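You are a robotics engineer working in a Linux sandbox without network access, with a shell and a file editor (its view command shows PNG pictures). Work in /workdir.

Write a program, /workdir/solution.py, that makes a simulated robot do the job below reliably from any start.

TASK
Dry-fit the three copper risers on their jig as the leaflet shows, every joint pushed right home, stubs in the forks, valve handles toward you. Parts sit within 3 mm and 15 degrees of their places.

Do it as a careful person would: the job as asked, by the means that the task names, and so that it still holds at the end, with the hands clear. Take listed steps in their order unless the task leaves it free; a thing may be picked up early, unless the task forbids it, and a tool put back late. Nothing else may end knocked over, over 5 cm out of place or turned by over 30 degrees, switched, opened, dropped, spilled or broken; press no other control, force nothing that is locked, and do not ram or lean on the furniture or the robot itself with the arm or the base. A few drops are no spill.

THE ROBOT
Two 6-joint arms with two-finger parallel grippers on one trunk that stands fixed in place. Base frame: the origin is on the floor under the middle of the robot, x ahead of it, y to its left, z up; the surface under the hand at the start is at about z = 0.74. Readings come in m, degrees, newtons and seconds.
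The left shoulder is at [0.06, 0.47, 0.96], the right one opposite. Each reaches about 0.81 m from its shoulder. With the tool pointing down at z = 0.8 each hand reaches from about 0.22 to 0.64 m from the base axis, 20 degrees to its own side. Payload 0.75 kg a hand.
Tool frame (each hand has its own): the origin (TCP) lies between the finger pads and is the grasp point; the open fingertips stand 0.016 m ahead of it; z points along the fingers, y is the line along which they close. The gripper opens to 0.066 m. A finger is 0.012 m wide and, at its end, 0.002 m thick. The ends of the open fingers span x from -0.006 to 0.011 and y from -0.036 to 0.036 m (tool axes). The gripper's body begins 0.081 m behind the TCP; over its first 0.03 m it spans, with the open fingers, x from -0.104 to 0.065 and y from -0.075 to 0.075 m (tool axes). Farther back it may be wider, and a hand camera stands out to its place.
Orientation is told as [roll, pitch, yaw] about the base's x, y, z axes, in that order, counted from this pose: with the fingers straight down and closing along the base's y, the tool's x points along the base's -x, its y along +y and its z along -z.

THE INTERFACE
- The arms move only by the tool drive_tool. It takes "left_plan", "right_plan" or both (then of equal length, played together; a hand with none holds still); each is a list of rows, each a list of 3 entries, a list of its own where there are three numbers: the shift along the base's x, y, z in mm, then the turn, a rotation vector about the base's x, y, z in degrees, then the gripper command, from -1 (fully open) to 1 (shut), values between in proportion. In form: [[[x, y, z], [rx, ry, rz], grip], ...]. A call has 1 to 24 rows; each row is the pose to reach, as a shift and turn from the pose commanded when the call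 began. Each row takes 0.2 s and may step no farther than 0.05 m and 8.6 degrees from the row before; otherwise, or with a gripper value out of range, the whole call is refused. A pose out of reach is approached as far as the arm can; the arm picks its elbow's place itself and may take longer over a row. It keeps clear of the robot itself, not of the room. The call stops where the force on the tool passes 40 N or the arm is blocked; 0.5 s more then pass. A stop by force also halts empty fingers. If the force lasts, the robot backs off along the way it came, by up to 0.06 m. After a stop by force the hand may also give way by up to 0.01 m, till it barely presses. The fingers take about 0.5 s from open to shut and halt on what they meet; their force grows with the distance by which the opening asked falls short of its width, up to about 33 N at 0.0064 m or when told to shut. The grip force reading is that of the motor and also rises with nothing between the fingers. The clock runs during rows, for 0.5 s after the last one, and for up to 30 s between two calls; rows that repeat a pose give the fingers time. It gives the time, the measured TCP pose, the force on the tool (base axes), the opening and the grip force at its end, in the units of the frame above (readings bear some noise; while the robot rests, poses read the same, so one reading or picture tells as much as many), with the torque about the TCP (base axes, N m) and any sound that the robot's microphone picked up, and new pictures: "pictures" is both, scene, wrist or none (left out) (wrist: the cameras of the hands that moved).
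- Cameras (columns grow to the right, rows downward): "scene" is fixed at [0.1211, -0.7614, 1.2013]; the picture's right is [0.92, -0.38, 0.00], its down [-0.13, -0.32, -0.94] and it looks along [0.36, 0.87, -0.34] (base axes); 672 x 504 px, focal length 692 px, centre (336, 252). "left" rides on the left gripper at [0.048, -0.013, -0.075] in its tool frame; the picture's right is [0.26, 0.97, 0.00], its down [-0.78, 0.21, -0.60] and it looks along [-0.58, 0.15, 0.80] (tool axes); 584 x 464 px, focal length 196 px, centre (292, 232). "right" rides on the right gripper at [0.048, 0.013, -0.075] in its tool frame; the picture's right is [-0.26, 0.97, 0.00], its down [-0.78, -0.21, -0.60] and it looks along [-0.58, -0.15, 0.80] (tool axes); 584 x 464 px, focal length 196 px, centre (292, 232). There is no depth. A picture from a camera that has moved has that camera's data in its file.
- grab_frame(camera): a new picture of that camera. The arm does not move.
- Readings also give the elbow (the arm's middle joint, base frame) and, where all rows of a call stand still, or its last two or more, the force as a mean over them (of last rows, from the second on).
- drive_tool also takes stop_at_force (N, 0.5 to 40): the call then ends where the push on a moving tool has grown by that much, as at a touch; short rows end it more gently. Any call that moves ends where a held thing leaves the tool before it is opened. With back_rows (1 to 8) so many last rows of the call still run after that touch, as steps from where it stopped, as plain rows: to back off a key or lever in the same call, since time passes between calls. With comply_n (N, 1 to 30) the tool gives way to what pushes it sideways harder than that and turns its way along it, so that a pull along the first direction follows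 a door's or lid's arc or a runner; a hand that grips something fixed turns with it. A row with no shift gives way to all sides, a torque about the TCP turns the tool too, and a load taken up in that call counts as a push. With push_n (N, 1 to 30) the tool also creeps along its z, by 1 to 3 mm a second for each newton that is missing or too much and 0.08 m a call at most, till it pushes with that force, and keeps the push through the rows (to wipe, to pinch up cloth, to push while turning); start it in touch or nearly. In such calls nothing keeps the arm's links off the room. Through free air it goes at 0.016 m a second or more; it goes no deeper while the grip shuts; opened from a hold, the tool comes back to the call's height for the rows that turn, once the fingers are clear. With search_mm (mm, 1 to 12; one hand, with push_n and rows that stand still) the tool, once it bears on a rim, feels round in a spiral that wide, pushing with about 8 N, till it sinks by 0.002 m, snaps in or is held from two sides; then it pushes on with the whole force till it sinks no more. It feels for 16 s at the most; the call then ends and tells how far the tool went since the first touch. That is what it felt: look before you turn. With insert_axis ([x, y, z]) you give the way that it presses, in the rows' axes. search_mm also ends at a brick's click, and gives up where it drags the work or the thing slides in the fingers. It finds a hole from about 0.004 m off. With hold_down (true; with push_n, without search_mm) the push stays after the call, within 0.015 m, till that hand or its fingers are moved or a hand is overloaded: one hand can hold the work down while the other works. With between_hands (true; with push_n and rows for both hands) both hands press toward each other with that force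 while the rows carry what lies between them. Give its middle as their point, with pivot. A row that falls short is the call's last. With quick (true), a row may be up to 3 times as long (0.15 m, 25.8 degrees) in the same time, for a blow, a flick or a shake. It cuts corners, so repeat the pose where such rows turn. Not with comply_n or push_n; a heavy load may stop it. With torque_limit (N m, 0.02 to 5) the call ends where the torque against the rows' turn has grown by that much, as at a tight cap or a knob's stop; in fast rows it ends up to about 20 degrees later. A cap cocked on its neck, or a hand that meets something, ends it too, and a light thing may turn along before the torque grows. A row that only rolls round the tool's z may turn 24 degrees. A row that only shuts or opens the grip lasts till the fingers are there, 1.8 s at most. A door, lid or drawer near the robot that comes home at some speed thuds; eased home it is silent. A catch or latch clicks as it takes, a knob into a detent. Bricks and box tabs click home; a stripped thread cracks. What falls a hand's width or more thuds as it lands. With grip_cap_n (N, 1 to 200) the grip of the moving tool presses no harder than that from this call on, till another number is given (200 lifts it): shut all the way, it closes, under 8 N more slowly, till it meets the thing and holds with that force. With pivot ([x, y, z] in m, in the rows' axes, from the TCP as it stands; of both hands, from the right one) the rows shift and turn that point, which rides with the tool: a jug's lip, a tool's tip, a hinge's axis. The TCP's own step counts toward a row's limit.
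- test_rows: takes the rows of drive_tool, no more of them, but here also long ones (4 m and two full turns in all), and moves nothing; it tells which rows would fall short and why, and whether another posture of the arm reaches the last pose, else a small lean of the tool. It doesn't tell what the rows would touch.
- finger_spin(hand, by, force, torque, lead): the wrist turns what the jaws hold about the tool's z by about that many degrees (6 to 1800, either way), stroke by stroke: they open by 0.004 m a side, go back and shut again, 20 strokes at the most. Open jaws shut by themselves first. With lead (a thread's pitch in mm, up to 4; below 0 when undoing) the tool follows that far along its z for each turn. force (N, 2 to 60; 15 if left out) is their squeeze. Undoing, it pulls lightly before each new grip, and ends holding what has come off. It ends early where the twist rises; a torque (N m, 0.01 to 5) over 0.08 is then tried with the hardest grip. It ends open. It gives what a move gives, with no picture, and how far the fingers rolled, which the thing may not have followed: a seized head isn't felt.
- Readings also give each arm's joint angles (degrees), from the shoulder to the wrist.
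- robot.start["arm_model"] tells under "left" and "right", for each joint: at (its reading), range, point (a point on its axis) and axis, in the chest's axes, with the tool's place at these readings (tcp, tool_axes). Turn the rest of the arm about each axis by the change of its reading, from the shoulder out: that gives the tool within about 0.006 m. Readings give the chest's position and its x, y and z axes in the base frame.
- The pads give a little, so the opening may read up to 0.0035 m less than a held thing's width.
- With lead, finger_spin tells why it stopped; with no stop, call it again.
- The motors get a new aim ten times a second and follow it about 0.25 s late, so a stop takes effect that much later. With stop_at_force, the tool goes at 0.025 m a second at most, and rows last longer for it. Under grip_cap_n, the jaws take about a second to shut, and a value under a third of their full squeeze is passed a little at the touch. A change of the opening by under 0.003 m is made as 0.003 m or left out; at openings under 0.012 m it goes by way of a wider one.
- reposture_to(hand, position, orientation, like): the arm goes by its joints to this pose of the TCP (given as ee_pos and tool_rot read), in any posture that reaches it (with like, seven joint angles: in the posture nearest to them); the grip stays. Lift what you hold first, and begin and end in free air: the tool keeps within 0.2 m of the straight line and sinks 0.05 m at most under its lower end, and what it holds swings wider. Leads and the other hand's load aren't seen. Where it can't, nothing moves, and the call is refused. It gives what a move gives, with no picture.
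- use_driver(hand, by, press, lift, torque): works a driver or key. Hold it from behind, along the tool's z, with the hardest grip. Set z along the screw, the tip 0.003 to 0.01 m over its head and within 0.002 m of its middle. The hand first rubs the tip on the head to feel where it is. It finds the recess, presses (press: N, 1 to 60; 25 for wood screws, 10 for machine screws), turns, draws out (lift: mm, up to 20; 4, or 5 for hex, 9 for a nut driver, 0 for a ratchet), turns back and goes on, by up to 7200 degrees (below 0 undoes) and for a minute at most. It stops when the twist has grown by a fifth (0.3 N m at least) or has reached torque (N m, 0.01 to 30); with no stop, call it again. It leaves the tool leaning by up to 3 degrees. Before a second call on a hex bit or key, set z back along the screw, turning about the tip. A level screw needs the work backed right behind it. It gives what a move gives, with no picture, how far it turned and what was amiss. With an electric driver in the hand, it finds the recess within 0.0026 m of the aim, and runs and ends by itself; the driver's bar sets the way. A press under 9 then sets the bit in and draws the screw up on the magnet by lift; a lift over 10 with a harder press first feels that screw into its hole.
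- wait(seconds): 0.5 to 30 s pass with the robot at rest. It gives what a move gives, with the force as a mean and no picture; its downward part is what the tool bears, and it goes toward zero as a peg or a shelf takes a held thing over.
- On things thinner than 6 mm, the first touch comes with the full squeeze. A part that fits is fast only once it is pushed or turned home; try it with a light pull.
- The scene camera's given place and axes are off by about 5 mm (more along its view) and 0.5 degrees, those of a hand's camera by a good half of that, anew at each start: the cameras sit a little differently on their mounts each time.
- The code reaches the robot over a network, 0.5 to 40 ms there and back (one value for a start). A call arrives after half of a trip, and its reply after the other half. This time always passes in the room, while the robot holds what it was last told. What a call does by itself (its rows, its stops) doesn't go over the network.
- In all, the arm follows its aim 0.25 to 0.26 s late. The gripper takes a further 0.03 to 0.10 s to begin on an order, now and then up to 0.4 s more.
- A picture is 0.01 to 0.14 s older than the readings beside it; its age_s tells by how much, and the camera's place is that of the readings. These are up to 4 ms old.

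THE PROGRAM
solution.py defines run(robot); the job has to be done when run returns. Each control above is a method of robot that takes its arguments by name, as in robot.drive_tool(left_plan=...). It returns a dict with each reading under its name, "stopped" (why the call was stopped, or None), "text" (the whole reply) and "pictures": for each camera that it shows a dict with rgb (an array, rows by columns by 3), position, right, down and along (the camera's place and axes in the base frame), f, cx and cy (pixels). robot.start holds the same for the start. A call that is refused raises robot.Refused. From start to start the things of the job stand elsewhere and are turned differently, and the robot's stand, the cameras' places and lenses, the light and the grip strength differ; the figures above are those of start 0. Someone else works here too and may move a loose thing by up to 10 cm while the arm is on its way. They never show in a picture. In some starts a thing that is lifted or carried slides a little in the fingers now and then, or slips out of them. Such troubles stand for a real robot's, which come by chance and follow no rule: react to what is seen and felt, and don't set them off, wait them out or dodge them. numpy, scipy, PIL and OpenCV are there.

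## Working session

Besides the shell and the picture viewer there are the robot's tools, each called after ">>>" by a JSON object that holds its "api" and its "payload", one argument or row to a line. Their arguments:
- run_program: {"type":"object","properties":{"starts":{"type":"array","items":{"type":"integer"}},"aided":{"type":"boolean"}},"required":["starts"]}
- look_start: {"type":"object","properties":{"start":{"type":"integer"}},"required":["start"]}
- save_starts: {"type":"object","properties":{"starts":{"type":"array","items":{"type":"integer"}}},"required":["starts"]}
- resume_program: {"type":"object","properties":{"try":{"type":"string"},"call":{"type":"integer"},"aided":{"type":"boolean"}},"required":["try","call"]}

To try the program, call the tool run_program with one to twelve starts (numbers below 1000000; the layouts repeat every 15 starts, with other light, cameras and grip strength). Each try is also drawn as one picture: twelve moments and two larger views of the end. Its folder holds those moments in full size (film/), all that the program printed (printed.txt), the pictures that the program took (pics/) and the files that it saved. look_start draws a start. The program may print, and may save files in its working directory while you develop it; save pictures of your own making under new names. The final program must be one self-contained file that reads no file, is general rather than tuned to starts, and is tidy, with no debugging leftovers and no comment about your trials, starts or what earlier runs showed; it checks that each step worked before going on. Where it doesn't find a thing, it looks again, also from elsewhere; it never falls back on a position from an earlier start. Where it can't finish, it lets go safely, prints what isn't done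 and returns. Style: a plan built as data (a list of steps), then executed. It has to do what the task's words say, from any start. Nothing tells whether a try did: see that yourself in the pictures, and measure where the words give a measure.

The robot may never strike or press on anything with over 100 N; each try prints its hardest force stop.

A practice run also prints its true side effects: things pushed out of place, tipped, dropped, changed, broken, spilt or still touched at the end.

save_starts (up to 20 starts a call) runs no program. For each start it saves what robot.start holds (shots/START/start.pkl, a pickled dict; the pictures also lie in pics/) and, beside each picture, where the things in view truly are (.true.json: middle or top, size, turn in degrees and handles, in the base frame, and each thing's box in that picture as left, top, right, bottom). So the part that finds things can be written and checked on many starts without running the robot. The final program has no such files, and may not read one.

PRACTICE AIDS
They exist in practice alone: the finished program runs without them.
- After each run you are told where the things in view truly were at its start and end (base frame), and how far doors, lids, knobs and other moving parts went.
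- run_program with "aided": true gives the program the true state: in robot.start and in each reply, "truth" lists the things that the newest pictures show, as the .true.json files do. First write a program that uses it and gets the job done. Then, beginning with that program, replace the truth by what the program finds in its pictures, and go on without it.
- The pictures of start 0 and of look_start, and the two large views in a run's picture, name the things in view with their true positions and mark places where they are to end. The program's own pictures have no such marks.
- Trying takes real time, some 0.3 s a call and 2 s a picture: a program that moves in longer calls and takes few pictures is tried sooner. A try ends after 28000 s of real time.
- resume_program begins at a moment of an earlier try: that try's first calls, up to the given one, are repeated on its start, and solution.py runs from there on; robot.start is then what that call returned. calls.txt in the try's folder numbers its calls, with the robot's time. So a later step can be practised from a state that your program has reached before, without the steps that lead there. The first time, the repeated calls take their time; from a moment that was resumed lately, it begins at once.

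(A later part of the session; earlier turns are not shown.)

```bash
kill -- -$(cat /tmp/bash_jobs.1000/61a45eb54b19/pid) 2>&1; sleep 1; ps aux | grep python | head; cd /workdir; ls; ls src dev tmp; wc -l src/*.py dev/*.py
```

```text
agent     4836  101  0.0      0     0 ?        Z    22:32  10:51 [python3.13] <defunct>
agent     4978  0.0  0.0   4320  2644 ?        S    22:43   0:00 grep python
build.py
dev
pics
runs
shots
solution.py
src
start0
tmp
dev:
__pycache__
cal.py
cal45.py
col.py
ctl.py
dims.py
fit.py
fiterr.py
fitsag.py
geo.py
ghost.py
kin.py
lab.py
load.py
mont.py
mv.py
ortho.py
plot.py
rig.py
sfm.py
sol.py
sv.py

src:
a_base.py
b_shapes.py
c_arms.py
d_vision.py
e_survey.py
f_plan.py
g_job.py

tmp:
a.py
a1.py
a2.py
a3.py
a4.py
c1.py
cal45.pkl
fs.py
j6.pkl
lay.png
leaf.png
lst.py
m.png
m2.png
o1.txt
o2.txt
p1.py
s1.py
scenes0.png
scenes1.png
scenes2.png
scenes3.png
st.py
st2.py
static.npz
sv0.pkl
sv1.pkl
sv10.pkl
sv11.pkl
sv12.pkl
sv13.pkl
sv14.pkl
sv2.pkl
sv3.pkl
sv4.pkl
sv5.pkl
sv6.pkl
sv7.pkl
sv8.pkl
sv9.pkl
t1.py
t10.py
t11.py
t12.py
t13.py
t2.py
t3.py
t4.py
t5.py
t6.py
t7.py
t8.py
t9.py
w0.pkl
w1.pkl
w1.py
w10.pkl
w11.pkl
w12.pkl
w13.pkl
w14.pkl
w2.pkl
w2.py
w3.pkl
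w3.py
w4.pkl
w4.py
w5.pkl
w6.pkl
w7.pkl
w8.pkl
w9.pkl
work.png
   145 src/a_base.py
   354 src/b_shapes.py
   229 src/c_arms.py
   153 src/d_vision.py
   206 src/e_survey.py
   179 src/f_plan.py
   245 src/g_job.py
    53 dev/cal.py
    14 dev/cal45.py
    17 dev/col.py
    93 dev/ctl.py
    53 dev/dims.py
    79 dev/fit.py
    34 dev/fiterr.py
    27 dev/fitsag.py
   104 dev/geo.py
    15 dev/ghost.py
    49 dev/kin.py
   170 dev/lab.py
    27 dev/load.py
    17 dev/mont.py
    43 dev/mv.py
    17 dev/ortho.py
    19 dev/plot.py
    63 dev/rig.py
    93 dev/sfm.py
  1511 dev/sol.py
     5 dev/sv.py
  4014 total
```

```bash
cd /workdir; cat src/a_base.py src/b_shapes.py
```

```text
"""Dry-fits the three copper risers on their jig.

Both hands first photograph the bench. The pictures calibrate the arms and give the places of the jig, the
leaflet and the parts. Then the steps in PLAN are done in turn: one hand brings a part to its joint, the other
hand's camera measures part and joint, and the part is eased in, pushed home and checked in new pictures.

Lengths are in metres and angles in radians, except in the tables of shapes (mm) and where a name says degrees.
"""
import itertools
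from collections import Counter, namedtuple
from functools import cached_property

import cv2
import numpy as np
from scipy.linalg import block_diag
from scipy.sparse.csgraph import dijkstra
from scipy.spatial import ConvexHull
from scipy.spatial.transform import Rotation

MM, DEG = 1e-3, np.pi / 180
X, Y, Z = np.eye(3)
RNG = np.random.default_rng(0)


class Trouble(Exception):
    """A step did not work out."""


# ---------------------------------------------------------------- frames

def norm(v):
    return np.linalg.norm(v, axis=-1)


def unit(v):
    return v / np.maximum(norm(v), 1e-12)[..., None]


def turn(axis, angle):
    """Rotation matrices about a coordinate axis (0, 1 or 2)."""
    c, s = np.cos(angle), np.sin(angle)
    i, j = (axis + 1) % 3, (axis + 2) % 3
    R = np.zeros(np.shape(angle) + (3, 3))
    R[..., axis, axis], R[..., i, i], R[..., j, j], R[..., j, i], R[..., i, j] = 1, c, c, s, -s
    return R


def from_rotvec(w):
    return Rotation.from_rotvec(w).as_matrix()


def to_rotvec(R):
    return Rotation.from_matrix(R).as_rotvec()


def frame(R=np.eye(3), p=(0, 0, 0)):
    T = np.zeros(np.broadcast_shapes(np.shape(R)[:-2], np.shape(p)[:-1]) + (4, 4))
    T[..., :3, :3], T[..., :3, 3], T[..., 3, 3] = R, p, 1
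    return T


def shift(p):
    return frame(p=p)


def inv(T):
    R = np.swapaxes(T[..., :3, :3], -1, -2)
    return frame(R, -(R @ T[..., :3, 3:])[..., 0])


def apply(T, points):
    return np.asarray(points) @ T[:3, :3].T + T[:3, 3]


def placed(T, points):
    """Points carried by frames, one frame to each point."""
    return (T[..., :3, :3] @ np.asarray(points)[..., None])[..., 0] + T[..., :3, 3]


def twisted(T, x):
    """T shifted by x[:3] and turned about its own origin by x[3:]."""
    return frame(from_rotvec(x[3:]) @ T[:3, :3], T[:3, 3] + x[:3])


def twist_between(A, B):
    return np.r_[B[:3, 3] - A[:3, 3], to_rotvec(B[:3, :3] @ A[:3, :3].T)]


def angle_between(a, b):
    return np.arccos(np.clip((unit(a) * unit(b)).sum(-1), -1, 1))


def swing(a, b):
    """The least rotation that takes direction a to direction b."""
    return from_rotvec(unit(np.cross(a, b)) * angle_between(a, b)[..., None])


def grid(*axes):
    return [a.ravel() for a in np.meshgrid(*axes, indexing="ij")]


def leaning(azimuth, tilt, roll):
    """Tool axes that lean from straight down toward an azimuth. Roll 0 has the camera under the fingers."""
    return turn(2, azimuth) @ turn(1, -tilt) @ np.diag([-1.0, 1, -1]) @ turn(2, roll)


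# ---------------------------------------------------------------- arm kinematics

UPPER, FORE, HAND, CRANK = np.hypot(0.3, 0.06), 0.3, 0.1997, np.arctan2(0.06, 0.3)
TOOL_AXES = turn(1, np.pi / 2)
LOWEST = np.radians([-120, -80, 20, -171, 12, -171])
HIGHEST = np.radians([120, 67, 165, 171, 120, 171])


def chain(shoulder, q):
    """Tool frame, and a point and the direction of each joint's axis."""
    q = np.moveaxis(q, -1, 0)
    waist = turn(2, q[0])
    elbow = shoulder + (waist @ turn(1, q[1] + CRANK))[..., 2] * UPPER
    fore = waist @ turn(1, q[1] + q[2] - np.pi / 2) @ turn(0, q[3])
    wrist = elbow + fore[..., 0] * FORE
    hand = fore @ turn(1, q[4]) @ turn(0, q[5])
    base = shoulder + 0 * elbow
    points = np.stack([base, base, elbow, wrist, wrist, wrist], -2)
    axes = np.stack([waist[..., 2], waist[..., 1], waist[..., 1], fore[..., 0], fore[..., 1], hand[..., 0]], -2)
    return frame(hand @ TOOL_AXES, wrist + hand[..., 0] * HAND), points, axes


def inverse(shoulder, T):
    """Joint angles for tool frames, with the wrist bent the positive way; NaN out of reach."""
    w = T[..., :3, 3] - T[..., :3, 2] * HAND - shoulder
    cosine = (norm(w) ** 2 - UPPER ** 2 - FORE ** 2) / (2 * UPPER * FORE)
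    bend = np.arccos(np.where(np.abs(cosine) < 1, cosine, np.nan))
    waist = np.arctan2(w[..., 1], w[..., 0])
    lift = np.arctan2(norm(w[..., :2]), w[..., 2]) - np.arctan2(FORE * np.sin(bend), UPPER + FORE * cosine)
    M = turn(1, np.pi / 2 - lift - bend) @ turn(2, -waist) @ T[..., :3, :3] @ TOOL_AXES.T
    return np.stack([waist, lift - CRANK, bend + CRANK, np.arctan2(M[..., 1, 0], -M[..., 2, 0]),
                     np.arccos(M[..., 0, 0].clip(-1, 1)), np.arctan2(M[..., 0, 1], M[..., 0, 2])], -1)


def strain(q):
    """How awkward postures are: 0 well inside the joints' ranges, infinite outside."""
    room = np.nan_to_num(np.minimum(q - LOWEST, HIGHEST - q), nan=-1) / DEG
    cost = (np.clip(1 - room / [20, 15, 30, 15, 15, 15], 0, 1) ** 2).sum(-1)
    return np.where(room.min(-1) > 0, cost, np.inf)


# ---------------------------------------------------------------- solids
# A solid tells its distance from points, whether it hides them, its surface, and its outline as seen from an eye.

class Rod:
    """A cylinder from a to b. `lines` names its visible edges: s sides, a and b rims, A and B bores."""

    def __init__(self, a, b, diameter, lines="sab", bore=0):
        self.a, self.b, self.lines = np.array(a) * MM, np.array(b) * MM, lines
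        self.radius, self.bore, self.length = diameter * MM / 2, bore * MM / 2, norm(self.b - self.a)
        self.axis = unit(self.b - self.a)
        self.across = np.linalg.svd(self.axis[None])[2][1:]
        self.corners = np.vstack([end + self.radius * self.ring(1, 0.4) for end in (self.a, self.b)])

    def ring(self, radius, step):
        t = np.linspace(0, 2 * np.pi, max(8, int(2 * np.pi * radius / step)), endpoint=False)
        return np.c_[np.cos(t), np.sin(t)] @ self.across

    def surface(self, step):
        ring = self.ring(self.radius, step)
        return np.vstack([c + self.radius * ring for c in np.linspace(self.a, self.b, int(self.length / step) + 2)]
                         + [c + self.radius / 2 * ring[::2] for c in (self.a, self.b)])

    def distance(self, points):
        d = points - self.a
        along = d @ self.axis
        side = np.sqrt(np.maximum(np.einsum("ij,ij->i", d, d) - along ** 2, 0)) - self.radius
        end = np.abs(along - self.length / 2) - self.length / 2
        return np.minimum(np.maximum(side, end), 0) + np.sqrt(np.maximum(side, 0) ** 2 + np.maximum(end, 0) ** 2)

    def hides(self, points, eye, grow):
        o, d = points - self.a, eye - points
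        o_along, d_along = o @ self.axis, d @ self.axis + 1e-12
        o, d = o - o_along[..., None] * self.axis, d - d_along[..., None] * self.axis
        a, b, c = (d * d).sum(-1) + 1e-15, (o * d).sum(-1), (o * o).sum(-1) - (self.radius + grow) ** 2
        root = np.sqrt(np.maximum(b * b - a * c, 0))
        t0, t1 = (-grow - o_along) / d_along, (self.length + grow - o_along) / d_along
        enter = np.maximum((-b - root) / a, np.minimum(t0, t1))
        leave = np.minimum((-b + root) / a, np.maximum(t0, t1))
        return np.maximum(enter, 0) < np.minimum(leave, 1)

    def outline(self, eye, step):
        """Pairs of points on the edges and the edges' directions there."""
        toward = eye - self.a - (eye - self.a) @ self.axis * self.axis
        if "s" in self.lines and norm(toward) > 1.2 * self.radius:
            c, toward = self.radius / norm(toward), unit(toward)
            n = max(2, int(self.length / step))
            spine = self.a + np.outer((np.arange(n) + 0.5) / n, self.b - self.a)
            for sign in (1, -1):
                out = c * toward + sign * np.sqrt(1 - c * c) * np.cross(self.axis, toward)
                yield spine + self.radius * out, np.tile(self.axis, (n, 1))
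        for key in self.lines.replace("s", ""):
            radius = self.radius if key.islower() else self.bore
            ring = self.ring(radius, step)
            yield (self.a if key in "aA" else self.b) + radius * ring, np.cross(self.axis, ring)


class Hull:
    """The convex hull of some corners. It shows its sharp edges and its silhouette."""

    def __init__(self, corners, lines=True, sharp=40 * DEG):
        self.corners, self.lines = np.array(corners, float) * MM, lines
        hull = ConvexHull(self.corners)
        self.planes, self.faces = np.unique(hull.equations.round(7), axis=0), self.corners[hull.simplices]
        folds = [(np.delete(hull.simplices[i], k), (i, j)) for i, others in enumerate(hull.neighbors)
                 for k, j in enumerate(others) if i < j and hull.equations[i, :3] @ hull.equations[j, :3] < 0.999]
        ends, sides = np.moveaxis(folds, 1, 0)
        self.edges, self.sides = self.corners[ends], hull.equations[sides]
        self.sharp = angle_between(self.sides[:, 0, :3], self.sides[:, 1, :3]) > sharp

    def surface(self, step):
        u, v = grid(*[np.linspace(0, 1, int(2 * np.ptp(self.corners, axis=0).max() / step) + 2)] * 2)
        points = np.vstack([self.corners] + [np.linspace(a, b, 60) for a, b in self.edges]
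                           + [np.c_[u, v, 1 - u - v][u + v <= 1] @ face for face in self.faces])
        return points[np.unique((points / step).round(), axis=0, return_index=True)[1]]

    def distance(self, points):
        return (self.planes[:, :3] @ points.T + self.planes[:, 3:]).max(0)

    def hides(self, points, eye, grow):
        height = points @ self.planes[:, :3].T + self.planes[:, 3] - grow
        slope = (eye - points) @ self.planes[:, :3].T + 1e-12
        t = -height / slope
        return np.where(slope < 0, t, 0).max(-1).clip(0) < np.where(slope > 0, t, 1).min(-1).clip(max=1)

    def outline(self, eye, step):
        for a, b in self.edges[self.sharp | ((self.sides @ np.r_[eye, 1]).prod(1) < 0)] if self.lines else ():
            n = round(norm(b - a) / step)
            if n:
                yield a + np.outer((np.arange(n) + 0.5) / n, b - a), np.tile(unit(b - a), (n, 1))


def box(xs, ys, zs, lines=True):
    return Hull(list(itertools.product(xs, ys, zs)), lines)


def upright(z0, z1, diameter, lines="sab", bore=0):
    return Rod((0, 0, z0), (0, 0, z1), diameter, lines, bore)


def lathe(profile, sides=16):
    """A smooth solid through rings given as (height, diameter)."""
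    return Hull([turn(2, 2 * np.pi * i / sides) @ (0, d / 2, z) for z, d in profile for i in range(sides)], sharp=55 * DEG)


class Shape:
    """A union of solids. When it moves, points `step` mm apart stand for it and keep `pad` mm of extra room."""

    def __init__(self, *solids, step=4, pad=0):
        self.solids, self.step, self.pad = solids, step * MM, pad * MM
        corners = np.vstack([s.corners for s in solids])
        self.middle, self.half = (corners.min(0) + corners.max(0)) / 2, np.ptp(corners, axis=0) / 2

    @cached_property
    def skin(self):
        points = np.vstack([s.surface(self.step) for s in self.solids])
        return points[self.distance(points) > -0.5 * MM]

    @cached_property
    def bunches(self):
        bunches = [self.skin]
        while len(bunches[0]) > 20:
            bunches = [half for b in bunches for half in np.array_split(b[b[:, np.ptp(b, axis=0).argmax()].argsort()], 2)]
        return np.array([np.resize(b, (20, 3)) for b in bunches])

    def distance(self, points):
        return np.min([s.distance(points) for s in self.solids], axis=0)

    def hides(self, T, points, eye, grow):
        back = inv(T)
        points, eye = apply(back, points), apply(back, eye)
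        near = norm(np.cross(self.middle - eye, unit(points - eye))) < norm(self.half) + 3 * MM
        if near.any():
            eye = np.broadcast_to(eye, points.shape)[near]
            near[near] = np.any([s.hides(points[near], eye, grow) for s in self.solids], axis=0)
        return near

    def outline(self, T, eye, step):
        eye = apply(inv(T), eye)
        points, directions = zip(*[line for s in self.solids for line in s.outline(eye, step)])
        return apply(T, np.vstack(points)), np.vstack(directions) @ T[:3, :3].T


class Thing:
    """A shape at a place."""

    def __init__(self, name, shape, T):
        self.name, self.shape, self.T = name, shape, T

    @property
    def middle(self):
        return apply(self.T, self.shape.middle)


def clearance(movers, things, enough):
    """How far, up to `enough`, shapes stay from the things. `movers` pairs each shape with its frames."""
    frames = np.stack([T for _, T in movers], 1)
    owner = np.repeat(np.arange(len(movers)), [len(shape.bunches) for shape, _ in movers])
    bunches, pads = np.vstack([shape.bunches for shape, _ in movers]), np.array([s.pad for s, _ in movers])[owner]
    radii = norm(bunches - bunches.mean(1, keepdims=True)).max(1) + pads
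    centres = np.hstack([shape.bunches.mean(1) @ np.swapaxes(T[:, :3, :3], 1, 2) + T[:, None, :3, 3] for shape, T in movers])
    room = np.full(len(frames), enough)
    for thing in things if len(frames) else ():
        back, shape = inv(thing.T), thing.shape
        local = apply(back, centres.reshape(-1, 3)).reshape(centres.shape)
        x, y, z = np.moveaxis(np.abs(local - shape.middle) - shape.half, -1, 0)
        i, k = np.nonzero((np.maximum(np.maximum(x, y), z) - radii < room[:, None]) & (room[:, None] > -5 * MM))
        if len(i):
            close = shape.distance(local[i, k]) - radii[k] < room[i]
            i, k = i[close], k[close]
            T = back @ frames[i, owner[k]]
            points = bunches[k] @ np.swapaxes(T[:, :3, :3], 1, 2) + T[:, None, :3, 3]
            np.minimum.at(room, i, shape.distance(points.reshape(-1, 3)).reshape(-1, 20).min(1) - pads[k])
    return room


def overlap(part, things, depth):
    points = apply(part.T, np.vstack([part.shape.skin] + [solid.corners.mean(0) for solid in part.shape.solids]))
    return any(thing.shape.distance(apply(inv(thing.T), points)).min() < -depth for thing in things
               if norm(thing.middle - part.middle) < norm(thing.shape.half) + norm(part.shape.half))


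def hidden(points, eye, things, grow=0):
    return np.any([t.shape.hides(t.T, points, eye, grow) for t in things] + [np.zeros(points.shape[:-1], bool)], axis=0)


# ---------------------------------------------------------------- the gripper (tool frame, mm)

FINGERS = [Shape(Hull([(x * k, sign * y, z) for k in (1, -1) for x, ys, z in (
    (5.3, (0.8, 3), 16), (28, (6.6, 27), -50), (20, (8, 27), -76)) for y in ys])) for sign in (1, -1)]
PALM = Shape(box((-25, 25), (-75, 75), (-100, -76)), box((25, 65), (-28, 28), (-105, -68)),
             box((-110, -25), (-22, 22), (-140, -85)), box((-35, 35), (-40, 40), (-235, -100)), step=11, pad=4)
FOREARM = Shape(Rod((0, 0, 0), (-300, 0, 0), 70), step=22, pad=10)
OPEN = 0.066
EYE, GAZE = np.array([48, 0, -75]) * MM, np.array([-0.59, 0, 0.81])


def hand(T, opening):
    """The gripper's shapes with their frames."""
    return [(PALM, T)] + [(finger, T @ shift(np.multiply.outer(opening, side * Y / 2)))
                          for finger, side in zip(FINGERS, (1, -1))]


def fingers(opening):
    return [Thing("finger", shape, T) for shape, T in hand(np.eye(4), opening)[1:]]


def lowest(T, opening):
    """The height of the gripper's lowest corner."""
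    palm, finger = np.vstack([s.corners for s in PALM.solids]), np.vstack([f.solids[0].corners for f in FINGERS])
    return T[:, 2, 3] + np.minimum((palm @ T[:, 2, :3].T).min(0) - 2 * PALM.pad,
                                   (finger @ T[:, 2, :3].T).min(0) - np.abs(T[:, 2, 1]) * opening / 2)


# ---------------------------------------------------------------- the kit (mm)

SOCKET, PIPE, BORE, SLEEVE = 12.7, 15.9, 14.0, 17.3
RISERS = {"hot": 80, "cold": 0, "return": -80}
COLLAR, BOARD, LEG = 22, 18, 28.5


class Kind(Shape):
    """A kind of part. Its origin is the middle of the end that goes on first, and it goes on along its -z.

    `holds` are the round places to take it by (middle, axis, diameter), `flip` turns it into its own likeness,
    and `rests` are the ways it stands or lies on the bench.
    """

    def __init__(self, solids, holds, rests, flip=None, round=True):
        super().__init__(*solids)
        self.holds, self.round = holds, round
        self.likenesses = np.array([np.eye(4)] + ([] if flip is None else [flip]))
        self.rests = [frame(R, -(R @ self.middle) * (1, 1, 0) - Z * (self.skin @ R[2]).min()) for R in rests]

    def spins_freely(self, T):
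        """Whether turning the part about the vertical changes nothing."""
        return self.round and abs(T[2, 2]) > 0.9

    @cached_property
    def grasps(self):
        """The ways to hold the part with no other touch: tool frame, width held, and the middle of the hold."""
        rows = []
        for middle, axis, diameter in self.holds:
            spin, lean, depth = grid([0] if self.round else np.arange(0, 360, 15), np.arange(-170, 181, 10), (2, 8, 12))
            R = swing(Z, axis) @ turn(2, spin * DEG) @ leaning(0, lean * DEG, 0)
            rows += [(T, diameter * MM, middle * MM) for T in frame(R, (middle - R[:, :, 2] * depth[:, None]) * MM)]
        grasps = np.rec.array(rows, dtype=[("tool", float, (4, 4)), ("width", float), ("middle", float, 3)])
        for back, wider, need in ((0, 0, -0.3), (0, 10, 2), (15, 10, 2), (30, 10, 2)):
            movers = hand(grasps.tool @ shift(-back * MM * Z), grasps.width + wider * MM)
            grasps = grasps[clearance(movers, [Thing("", self, np.eye(4))], 3 * MM) > need * MM]
        return grasps

    @cached_property
    def carrying(self):
        """What each grasp costs for carrying: a shallow hold, a hold far from the middle."""
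        grasps = self.grasps
        return (norm(grasps.middle - grasps.tool[:, :3, 3]) / (14 * MM)) ** 2 + norm(grasps.middle - self.middle) / (60 * MM)

    @cached_property
    def joining(self):
        """What each grasp costs at a joint: also a long lever, and a poor view of the joint from the hand's camera."""
        grasps = self.grasps
        eyes = placed(grasps.tool, EYE)
        toward = unit(eyes * (1, 1, 0) + 1e-6)
        probes = np.stack([(10 * np.cos(a) * toward + 10 * np.sin(a) * np.cross(Z, toward) + z * Z) * MM
                           for a in (-1.3, 0, 1.3) for z in (3, -5)], 1)
        local = placed(inv(grasps.tool)[:, None], probes)
        unseen = (hidden(local, EYE, fingers(np.median(grasps.width)), 2 * MM) | (angle_between(local - EYE, GAZE) > 47 * DEG)
                  | self.hides(np.eye(4), probes, eyes[:, None], -1.5 * MM))
        return (self.carrying + norm(grasps.middle) / (18 * MM) + 4 * grasps.tool[:, 2, 1] ** 2
                + 4 * unseen.mean(1) + 3 * unit(eyes)[:, 2] ** 4)


STANDING, LYING, FLAT = np.eye(3), turn(1, np.pi / 2), turn(0, np.pi / 2)


def on_axis(heights, diameter):
    return [(z * Z, Z, diameter) for z in heights]


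def end_for_end(length):
    return frame(turn(0, np.pi), length * MM * Z)


def tube(length, rests):
    return Kind([upright(0, length, PIPE, "sabAB", BORE)], on_axis(np.arange(length - 6, 10, -7), PIPE),
                rests, end_for_end(length))


def tee():
    return Kind([upright(0, SOCKET, SLEEVE, "saA", 16), upright(SOCKET, 50 - SOCKET, 16.2, "s"),
                 upright(50 - SOCKET, 50, SLEEVE, "sbB", 16), Rod((0, 0, 25), (SOCKET - 25, 0, 25), 16.2, "s"),
                 Rod((SOCKET - 25, 0, 25), (-25, 0, 25), SLEEVE, "sbB", 16)],
                on_axis((6, 44), SLEEVE) + [(np.array([-19, 0, 25]), X, SLEEVE)], [FLAT, STANDING], end_for_end(50), False)


def elbow():
    t, r = np.linspace(0, np.pi / 2, 5), LEG - SOCKET
    bend = np.c_[r * np.cos(t) - r, 0 * t, SOCKET + r * np.sin(t)]
    return Kind([upright(0, SOCKET, SLEEVE, "saA", 16), Rod((-r, 0, LEG), (-LEG, 0, LEG), SLEEVE, "sbB", 16)]
                + [Rod(a, b, 16.2, "s") for a, b in zip(bend, bend[1:])],
                on_axis([7], SLEEVE) + [(np.array([7 - LEG, 0, LEG]), X, SLEEVE)], [FLAT],
                frame(np.array([Z, -Y, X]), LEG * MM * (Z - X)), False)


def valve():
    wing = [(x, y, 24.5 + z) for y in (-3.2, 3.2) for x, z in (
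        (-19, 0), (-23, 20), (-26, 21), (-32, 21), (-35, 18), (-23, -20), (-26, -21), (-32, -21), (-35, -18))]
    return Kind([upright(0, 13, 21.4, "sa"), upright(13, 27, 26, "sa"), lathe([(27, 29), (36, 29)], 6),
                 upright(36, 49, 21.4, "sbB", 16.5), box((-34.5, -16.5), (-7, 7), (17.3, 31.7)), Hull(wing, sharp=100 * DEG)],
                on_axis((7, 43), 21.4) + on_axis([20], 26), [STANDING, FLAT, FLAT.T], None, False)


def arrester():
    return Kind([upright(0, 22, PIPE, "sa"), lathe([(20.5, 15), (26, 26.2), (69, 26.2), (75, 23), (78.5, 15), (79.5, 6)], 20)],
                on_axis((33, 42, 52, 62), 26), [STANDING, LYING])


def flange(y=0):
    return Rod((0, y, 0), (0, y, 4), 48, "b"), Rod((0, y, 4), (0, y, COLLAR), 22.3, "sbB", 16)


JIG = Shape(box((-80, 35), (-120, 120), (-BOARD, 0)),
            *[box((-50, -46), y + np.array(ys), zs) for y in RISERS.values()
              for ys, zs in (((-14, 14), (0, 79)), ((-14, -9), (79, 93)), ((9, 14), (79, 93)))])
FLANGE = Shape(*flange())
TOPS = {"flange": COLLAR + 1, "medium tube": 65, "long tube": 95, "short tube": 45, "tee": 50, "red valve": 49, "blue valve": 49}
BRANCHES = {"tee": 25, "elbow": LEG}
KINDS = {
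    "medium tube": tube(65, [STANDING, LYING]), "long tube": tube(95, [LYING]),
    "short tube": tube(45, [STANDING, LYING]), "tee": tee(), "elbow": elbow(),
    "cap": Kind([upright(0, 14.5, SLEEVE)], on_axis([8], SLEEVE), [STANDING, LYING]),
    "red valve": valve(), "blue valve": valve(), "arrester": arrester(),
}


def outlet(base, part):
    """Where a part sits when it is home, in the frame of the one that takes it (both by name)."""
    if part == "long tube":
        return frame(turn(1, -np.pi / 2), np.array([SOCKET - BRANCHES[base], 0, BRANCHES[base]]) * MM)
    return shift((TOPS[base] - SOCKET) * MM * Z)


# What stands fixed round the jig, in the jig's frame: the bench, the tube rack and cradle, and the next stations.
BENCH_HEIGHT = 0.74
BENCH = Shape(box((-312, 500), (-900, 900), (-60, -BOARD), False))
RACK = Shape(box((-155, 32), (152, 239), (-BOARD, 10)))
RACK_HOLES = shift(np.array([(x, y, -12.5) for x in (-137, -89, -41, 7) for y in (172, 218)]) * MM)
CRADLE = Shape(box((-125, 13), (-218, -160), (-BOARD, -12)))
NEIGHBOURS = [Shape(box(xs, ys, (-BOARD, top), False)) for xs, ys, top in (
    ((-136, 50), (304, 357), 78), ((-58, 58), (400, 700), 150), ((-180, -128), (380, 700), 60), ((-258, -222), (332, 700), 10),
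    ((-270, -148), (-362, -260), 14), ((-98, 18), (-340, -302), 40), ((-200, 60), (-700, -380), 110))]
PLINTH = Shape(box((-300, 205), (-700, 700), (0, 840), False))
```

```bash
cd /workdir; cat src/c_arms.py src/d_vision.py
```

```text
# ---------------------------------------------------------------- driving soft joints

STIFFNESS = np.array([95.0, 265, 250, 52, 130, 30])
MOMENTS = (5.7, 2.3, 0.9)
NUDGE = np.radians([0, 0, 0, 0, 0, 2.0])
PARK = np.radians([0, -20, 100, 0, 80, 0])


class Arm:
    """One arm. `q` is where its joints truly stand, `aim` what the robot has been told, as it counts them."""

    def __init__(self, name, reading):
        self.name, self.sign = name, 1 if name == "right" else -1
        self.shoulder = np.array([0.06, -0.47 * self.sign, 0.96])
        self.offset, self.mount = np.zeros(6), np.zeros(6)
        self.friction = np.radians([0.25, 0.8, 0.45, 0.06, 0.05, 0.3])
        self.doubt = np.tile(np.diag([0.5, 0.1]) ** 2 * DEG ** 2, (6, 1, 1))
        self.opening, self.held, self.grip = OPEN, None, None
        self.read(reading)
        self.aim = self.counted - self.sag(self.counted)
        picture = reading["pictures"][name]
        axes = Rotation.from_matrix(np.array([picture[key] for key in ("right", "down", "along")]).T).as_matrix()
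        self.lens = inv(self.read_pose) @ frame(axes, picture["position"])

    def read(self, reading):
        def get(key):
            return np.array(reading[f"{self.name}_{key}"], float)

        coarse = np.radians(get("joint angles"))[[0, 1, 3, 4, 5, 6]] * [self.sign, 1, 1, self.sign, 1, self.sign]
        R = Rotation.from_euler("xyz", get("tool_rot"), degrees=True).as_matrix() @ leaning(0, 0, 0)
        self.read_pose = frame(R, get("ee_pos"))
        self.counted = coarse
        J = self.jacobian(coarse) / np.array([0.1 * MM] * 3 + [0.04 * DEG] * 3)[:, None]
        miss = twist_between(self.pose(coarse), self.read_pose) / np.array([0.1 * MM] * 3 + [0.04 * DEG] * 3)
        self.counted = coarse + np.linalg.solve(J.T @ J + np.eye(6) / (0.04 * DEG) ** 2, J.T @ miss)
        self.width = float(get("width"))
        if self.held:
            self.held.T = self.pose() @ self.grip

    @property
    def q(self):
        return self.counted + self.offset

    def pose(self, q=None):
        return chain(self.shoulder, self.q if q is None else q)[0]

    def camera(self, q=None):
        return self.pose(q) @ twisted(self.lens, self.mount)

    def movers(self, q, opening, load=True):
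        """The shapes of forearm, gripper and load, with their frames in the postures q."""
        T, points, axes = chain(self.shoulder, q)
        along, across = axes[..., 3, :], axes[..., 4, :]
        forearm = frame(np.stack([along, across, np.cross(along, across)], -1), points[..., 3, :])
        return hand(T, opening) + [(FOREARM, forearm)] + ([(self.held.shape, T @ self.grip)] if load and self.held else [])

    def things(self, q=None):
        return [Thing(self.name, shape, T) for shape, T in self.movers(self.q if q is None else q, self.width, False)]

    def solve(self, T):
        return inverse(self.shoulder, T)

    def jacobian(self, q, point=(0, 0, 0)):
        T, points, axes = chain(self.shoulder, q)
        return np.vstack([np.cross(axes, apply(T, point) - points).T, axes.T])

    def sag(self, q):
        """How far the arm's weight bends each joint."""
        T, points, axes = chain(self.shoulder, q)
        links = (points[..., 2, :] - points[..., 1, :], points[..., 3, :] - points[..., 2, :], T[..., :3, 2])
        return sum(moment * (axes * np.cross(unit(link), -Z)[..., None, :]).sum(-1) * (np.arange(6) < joints)
                   for link, moment, joints in zip(links, MOMENTS, (2, 3, 6))) / STIFFNESS

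    def line(self, T, start=None):
        """Postures along the straight line to the tool frame T."""
        q = self.q if start is None else start
        A = self.pose(q)
        x = twist_between(A, T)
        n = int(max(norm(x[:3]) / (8 * MM), norm(x[3:]) / (4 * DEG))) + 1
        path = self.solve(np.array([twisted(A, x * (i + 1) / n) for i in range(n)]))
        if not np.abs(np.diff(np.vstack([q, path]), axis=0)).max() < 45 * DEG:
            raise Trouble(f"the {self.name} arm cannot follow a straight line there")
        return path

    def trim(self, T, point, axis=Z, slack=0.3 * MM):
        """A posture close by that puts a point of the tool as T does. Stiff joints stay put where they can."""
        across = np.eye(3) - np.outer(axis, axis)
        W = block_diag(across / (0.25 * MM) + np.outer(axis, axis) / slack, np.eye(3) / (0.8 * DEG))
        options = []
        for moving in itertools.product((False, True), repeat=3):
            q, use = self.q, np.array(moving + (True,) * 3)
            for _ in range(3):
                A = self.pose(q)
                miss = W @ np.r_[apply(T, point) - apply(A, point), twist_between(A, T)[3:]]
                J = (W @ self.jacobian(q, point))[:, use]
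                damping = 1 / (8 * DEG) ** 2
                step = np.linalg.solve(J.T @ J + damping * np.eye(use.sum()), J.T @ miss + damping * (self.q - q)[use])
                q[use] += step
            options.append((((miss - J @ step) ** 2).sum() + np.dot(moving, (1, 1, 2)), q))
        return min(options, key=lambda option: option[0])[1]

    def schedule(self, path, pace, push):
        """Aims that make the joints follow a path against their friction and exert a force at its end."""
        knots = np.vstack([self.q, path])
        count = (np.abs(np.diff(knots, axis=0)).max(1) / (2 * DEG)).astype(int) + 1
        fine = np.vstack([knots[:1]] + [np.linspace(a, b, n + 1)[1:] for a, b, n in zip(knots, knots[1:], count)])
        T = self.pose(fine)
        steps = np.max([norm(np.diff(T[:, :3, 3], axis=0)) / pace,
                        norm(to_rotvec(T[1:, :3, :3] @ np.swapaxes(T[:-1, :3, :3], 1, 2))) / min(7 * DEG, pace / 0.15),
                        np.abs(np.diff(fine, axis=0)).max(1) / (10 * DEG)], axis=0)
        s = np.r_[0, np.cumsum(steps + 1e-9)]
        n = int(s[-1]) + 2
        speed = np.minimum(np.minimum(np.arange(1, n + 1) / 1.5, np.arange(n, 0, -1) / 2.5), 1)
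        at = np.cumsum(speed) / speed.sum() * s[-1]
        rows = np.stack([np.interp(at, s, column) for column in fine.T], 1)
        moves = np.diff(np.vstack([self.q, rows]), axis=0)
        ways, way = [], np.zeros(6)
        for move in moves:
            way = np.where(np.abs(move) > 1e-5, np.sign(move), way)
            ways.append(way)
        way = way * (np.ptp(fine, axis=0) > 0.02 * DEG)
        ways = np.array(ways) * np.abs(way)
        extra = self.aim + self.sag(self.counted) - self.counted
        aims = []

        def add(q, wanted, rate):
            nonlocal extra
            gap = wanted - extra
            extra = extra + gap / max(1, np.abs(gap).max() / rate)
            aims.append(q - self.offset - self.sag(q - self.offset) + extra)
            return np.abs(gap).max() > rate

        load = 0 if push is None else self.jacobian(rows[-1], push[1])[:3].T @ push[0] / STIFFNESS
        while pace < 20 * MM and add(self.q, self.friction * ways[0] + load, 0.5 * DEG):
            pass
        for q, sense in zip(rows, ways):
            add(q, self.friction * sense + load, 0.8 * DEG)
        while add(rows[-1], self.friction * way + load, 0.5 * DEG):
            pass
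        if push is None:
            add(rows[-1], self.friction * way, 0.5 * DEG)
            while add(rows[-1], 0, 0.3 * DEG):
                pass
            if pace < 20 * MM:
                aims += [aims[-1] + NUDGE, aims[-1] - NUDGE, aims[-1]]
        return np.array(aims), way

    def stir(self, q, point, axis, radii):
        """Changes of aim that circle a point of the tool round an axis, by the joints that move easily."""
        J, ease = self.jacobian(q, point), np.array([0.25, 0, 0, 1, 1, 1])
        A = np.vstack([np.linalg.svd(axis[None])[2][1:] @ J[:3], 0.3 * axis @ J[:3], 0.02 * J[3:]]) * ease
        phase = np.arange(len(radii)) + RNG.uniform(0, 2 * np.pi)
        circle = np.c_[np.cos(phase), np.sin(phase)] * np.array(radii)[:, None] * MM
        changes = ease * (np.linalg.solve(A.T @ A + 0.015 ** 2 * np.eye(6), A.T)[:, :2] @ circle.T).T
        return changes + (ease > 0) * np.clip(3 * np.diff(changes, axis=0, prepend=0), -self.friction, self.friction)

    def learn(self, start, goal, way):
        """After a free move: correct the record of the aim and of the friction by where the joints came to rest."""
        drift = 0.06 * DEG + 0.01 * min(np.abs(goal - start).max(), 30 * DEG)
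        self.doubt[:, 0, 0] += drift ** 2
        for j in np.nonzero(way)[0]:
            miss = self.q[j] - goal[j]
            if abs(self.q[j] - start[j]) > 0.06 * DEG or miss * way[j] < -0.1 * DEG:
                h = np.array([1, -way[j]])
                gain = self.doubt[j] @ h / (h @ self.doubt[j] @ h + (0.12 * DEG) ** 2)
                self.doubt[j] -= np.outer(gain, h @ self.doubt[j])
                self.aim[j] += gain[0] * miss
                self.friction[j] = np.clip(self.friction[j] + gain[1] * np.clip(miss, -0.5 * DEG, 0.5 * DEG), 0, 1.6 * DEG)
        rest = self.counted - self.sag(self.counted)
        self.aim = np.clip(self.aim, rest - self.friction - 0.3 * DEG, rest + self.friction + 0.3 * DEG)


class Body:
    """Both arms, and the calls that move them."""

    def __init__(self, robot):
        self.robot = robot
        self.left, self.right = self.arms = [Arm(name, robot.start) for name in ("left", "right")]

    def other(self, arm):
        return self.left if arm is self.right else self.right

    def play(self, aims, **options):
        """Send rows of aims; tells why the robot stopped early, if it did."""
        count = max(map(len, aims.values()))
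        for first in range(0, count, 24):
            plans = {}
            for arm, rows in aims.items():
                rows = rows[np.minimum(np.arange(first, min(first + 24, count)), len(rows) - 1)]
                origin, arm.aim = arm.pose(arm.aim), rows[-1].copy()
                twists = [twist_between(origin, T) for T in arm.pose(rows)]
                plans[arm.name + "_plan"] = [[(x[:3] / MM).tolist(), (x[3:] / DEG).tolist(), 1 - 2 * arm.opening / OPEN]
                                             for x in twists]
            reply = self.robot.drive_tool(**plans, **options)
            for arm in self.arms:
                arm.read(reply)
            stop = reply["stopped"] or next((key for key in reply if "out of reach" in key), None)
            if stop:
                for arm in aims:
                    arm.aim = arm.counted - (0 if "measured one" in stop else arm.sag(arm.counted))
                    arm.doubt[:, 0, 0] += (0.5 * DEG) ** 2
                return stop
        return None

    def move(self, paths, pace=30 * MM, push=None, free=True):
        """Follow joint paths at `pace` per row. `push` is a force and the point of the tool that exerts it."""
        starts = {arm: arm.q for arm in paths}
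        plans = {arm: arm.schedule(np.atleast_2d(path), pace, push) for arm, path in paths.items()}
        stop = self.play({arm: aims for arm, (aims, _) in plans.items()})
        if stop:
            raise Trouble(stop)
        for arm, path in paths.items():
            if free and push is None:
                arm.learn(starts[arm], np.atleast_2d(path)[-1], plans[arm][1])

    def push(self, arm, offset, force, radii=()):
        """Shift the held part by an offset while pressing it along its axis with a force, then stir it."""
        tip, axis = arm.grip[:3, 3], arm.held.T[:3, 2]
        path = arm.line(shift(offset) @ arm.pose())
        aims = arm.schedule(path, 2.5 * MM, (-force * axis, tip))[0]
        stop = self.play({arm: np.vstack([aims, aims[-1] + arm.stir(path[-1], tip, axis, (*radii, 0))])})
        if stop:
            raise Trouble(stop)

    def set_jaws(self, arm, opening):
        arm.opening = opening
        self.play({arm: np.tile(arm.aim, (2, 1))})


# ---------------------------------------------------------------- pictures

CELL = 2.5 * MM
TONES = np.float32([[0.2, 1.6, 0.5], [0.2, -1.6, 0.5], [0.2, 0, -1]])


def project(T, focus, points):
    """Where a camera at T sees points, in pixels from the picture's centre."""
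    local = placed(inv(T), points)
    return focus * local[..., :2] / np.maximum(local[..., 2:], 1e-4)


def sample(image, pixels):
    flat = pixels.reshape(-1, 2).astype(np.float32)
    padded = np.pad(flat, ((0, -len(flat) % 1024), (0, 0))).reshape(-1, 1024, 2)
    values = cv2.remap(image, padded, None, cv2.INTER_LINEAR, borderMode=cv2.BORDER_REPLICATE)
    return values.reshape(-1, *image.shape[2:])[:len(flat)].reshape(pixels.shape[:-1] + image.shape[2:])


class View:
    """A hand camera's picture, where it was taken from, and the parts of the robot that stood in it."""

    def __init__(self, picture, arm, other):
        self.rgb, self.focus, self.centre = picture["rgb"], picture["f"], np.array([picture["cx"], picture["cy"]]) - 0.5
        self.arm, self.counted, self.T = arm, arm.counted, arm.camera()
        self.screens = arm.things()[1:3] + other.things()

    @cached_property
    def tones(self):
        return np.log(cv2.GaussianBlur(self.rgb.astype(np.float32), (0, 0), 0.6) + 20) @ TONES

    @property
    def eye(self):
        return self.T[:3, 3]

    def pixels(self, points):
        return project(self.T, self.focus, points) + self.centre

    def frames(self, points):
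        return (np.abs(project(self.T, self.focus, points)) < self.centre - 4).all(-1)

    def covered(self, things):
        """The pixels that show these things."""
        mask = np.zeros(self.rgb.shape[:2], np.uint8)
        for thing in things:
            for solid in thing.shape.solids:
                corners = apply(thing.T, solid.corners)
                if (apply(inv(self.T), corners)[:, 2] > 5 * MM).all():
                    cv2.fillConvexPoly(mask, cv2.convexHull(self.pixels(corners).clip(-3e4, 3e4).astype(np.int32)), 1)
        return mask

    @cached_property
    def unscreened(self):
        return 1 - cv2.dilate(self.covered(self.screens), np.ones((7, 7)))

    def like_most(self, mask, near, far):
        """How much each pixel is like the usual colour within a mask."""
        if mask.sum() < 200:
            return np.zeros(mask.shape, np.float32)
        apart = norm((self.tones - np.median(self.tones[mask][::7], axis=0)) * np.float32([0.2, 1, 1]))
        return np.clip((far - apart) / (far - near), 0, 1) * self.unscreened

    def from_above(self, image, T, size):
        """An image of this view, thrown on a chart of `size` cells in the xy plane of T."""
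        K = np.array([[self.focus, 0, self.centre[0]], [0, self.focus, self.centre[1]], [0, 0, 1]])
        H = K @ (inv(self.T) @ T)[:3, [1, 0, 3]] * (CELL, CELL, 1)
        ahead = H[2, 0] * np.arange(size[1]) + H[2, 1] * np.arange(size[0])[:, None] + H[2, 2] > 0.02
        return ahead * cv2.warpPerspective(np.float32(image), H, size[::-1], flags=cv2.INTER_LINEAR | cv2.WARP_INVERSE_MAP)

    def edges(self, thing, things, reach, step):
        """Search across a thing's visible outline: its points, their pixels per metre, and the edges near them."""
        points, directions = thing.shape.outline(thing.T, self.eye, step)
        seen = self.frames(points)
        for screens, grow in (([thing], -0.25 * MM), (self.screens, 1.5 * MM), ([t for t in things if t is not thing], 0)):
            if seen.any():
                seen[seen] = ~hidden(points[seen], self.eye, screens, grow)
        if seen.sum() < 3:
            return None
        points, at = points[seen], self.pixels(points[seen])
        along = unit(self.pixels(points + 1e-4 * directions[seen]) - at)
        across = along[:, ::-1] * (1, -1)
        gain = np.stack([((self.pixels(points + 1e-4 * e) - at) * across).sum(1) / 1e-4 for e in np.eye(3)], 1)
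        steps = np.arange(-reach - 1, reach + 1.25, 0.5)
        line = at[:, None] + steps[:, None] * across[:, None]
        tones = sum(sample(self.tones, line + k * along[:, None]) for k in (-1, 0, 1)) / 3
        slope = norm(tones[:, 2:] - tones[:, :-2])
        before, here, after = slope[:, :-2], slope[:, 1:-1], slope[:, 2:]
        peak = (here >= before) & (here > after)
        offsets = steps[2:-2] + peak * 0.25 * (before - after) / np.minimum(before - 2 * here + after, -1e-6)
        return points, gain, offsets, peak * here ** 2 / (here ** 2 + 0.06 ** 2)


def spread(axes, mm, degrees, lever=(0, 0, 0)):
    """Root of a frame's covariance: shifts along and turns about the axes, through a point at `lever` from it."""
    root = block_diag(axes * np.multiply(mm, MM), axes * np.multiply(degrees, DEG))
    root[:3, 3:] = np.cross(lever, root[3:, 3:].T).T
    return root


def fit(views, things, loose, landmarks=(), shaky=(1, 0.25), reach=12):
    """Move the loose things (each with its spread), and the views a little, till outlines lie on edges.

    Tells for each loose thing the share of its outline that was found and its remaining spread.
    """
    movers = list(loose) + views
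    roots = list(loose.values()) + [spread(np.eye(3), *shaky)] * len(views)
    starts, state = [m.T for m in movers], np.zeros(6 * len(movers))
    slots = {m: slice(6 * i, 6 * i + 6) for i, m in enumerate(movers)}
    for span in (reach, 4):
        rows = []
        for view, thing in itertools.product(views, [*loose, *landmarks]):
            found = view.edges(thing, things, span, (1.5 if thing in loose else 4) * MM)
            if found:
                points, gain, offsets, weights = found
                J = np.zeros((len(points), len(state)))
                for m, sign in ((view, -1), (thing, 1)):
                    if m in slots:
                        J[:, slots[m]] = sign * np.c_[gain, np.cross(points - m.T[:3, 3], gain)] @ roots[movers.index(m)]
                rows.append((J, offsets, weights, np.full(len(J), movers.index(thing) if thing in loose else -1)))
        if not rows:
            return {thing: (0, root) for thing, root in loose.items()}
        J, offsets, weights, owner = map(np.concatenate, zip(*rows))

        def relax(step, use, part, blurs):
            j, o, w, step = J[use], offsets[use], weights[use], step.copy()
            for blur in blurs:
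                misses = o - (j @ step)[:, None]
                pull = w * np.exp(-0.5 * (misses / blur) ** 2)
                total = pull.sum(1)
                scaled = j[:, part].T * (0.5 / (total + 0.2))
                H = (scaled * total) @ j[:, part] + np.eye(len(scaled))
                step[part] += np.linalg.solve(H, scaled @ (pull * misses).sum(1) - (state + step)[part])
            return np.log1p(5 * total.clip(max=1)).sum() - ((state + step)[part] ** 2).sum(), step, H, total

        step = relax(0 * state, owner < 0, slice(None), (2, 2, 1.5, 1.5, 1, 1) if span == reach else (1,))[1]
        for i, thing in enumerate(loose if span == reach else ()):
            use, shifts = owner == i, np.arange(-span, span + 0.1, 0.25)
            merit = np.log1p(5 * (weights[use, :, None] * np.exp(-0.3 * (offsets[use, :, None] - shifts) ** 2)).max(1))
            guesses = np.tile(step, (1500, 1))
            guesses[:, slots[thing]] = 1.2 * RNG.normal(size=(1500, 6))
            at = np.clip(np.rint((guesses @ J[use].T + span) * 4), 0, len(shifts) - 1).astype(int)
            score = merit[np.arange(use.sum()), at].sum(1) - (guesses ** 2).sum(1)
            step = max((relax(guess, use, slots[thing], (1.5, 1.5, 1, 1, 0.8, 0.8, 0.8))
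                        for guess in guesses[np.argsort(-score)[:10]]), key=lambda result: result[0])[1]
        _, step, H, total = relax(step, owner > -2, slice(None), (1, 1, 0.8, 0.8, 0.7, 0.7))
        state = state + step
        for m, start, root in zip(movers, starts, roots):
            m.T = twisted(start, root @ state[slots[m]])
    doubt = np.linalg.inv(H)
    return {thing: (total[owner == i].clip(max=1).sum() / ((owner == i).sum() + 5),
                    roots[i] @ np.linalg.cholesky(doubt[slots[thing], slots[thing]])) for i, thing in enumerate(loose)}
```

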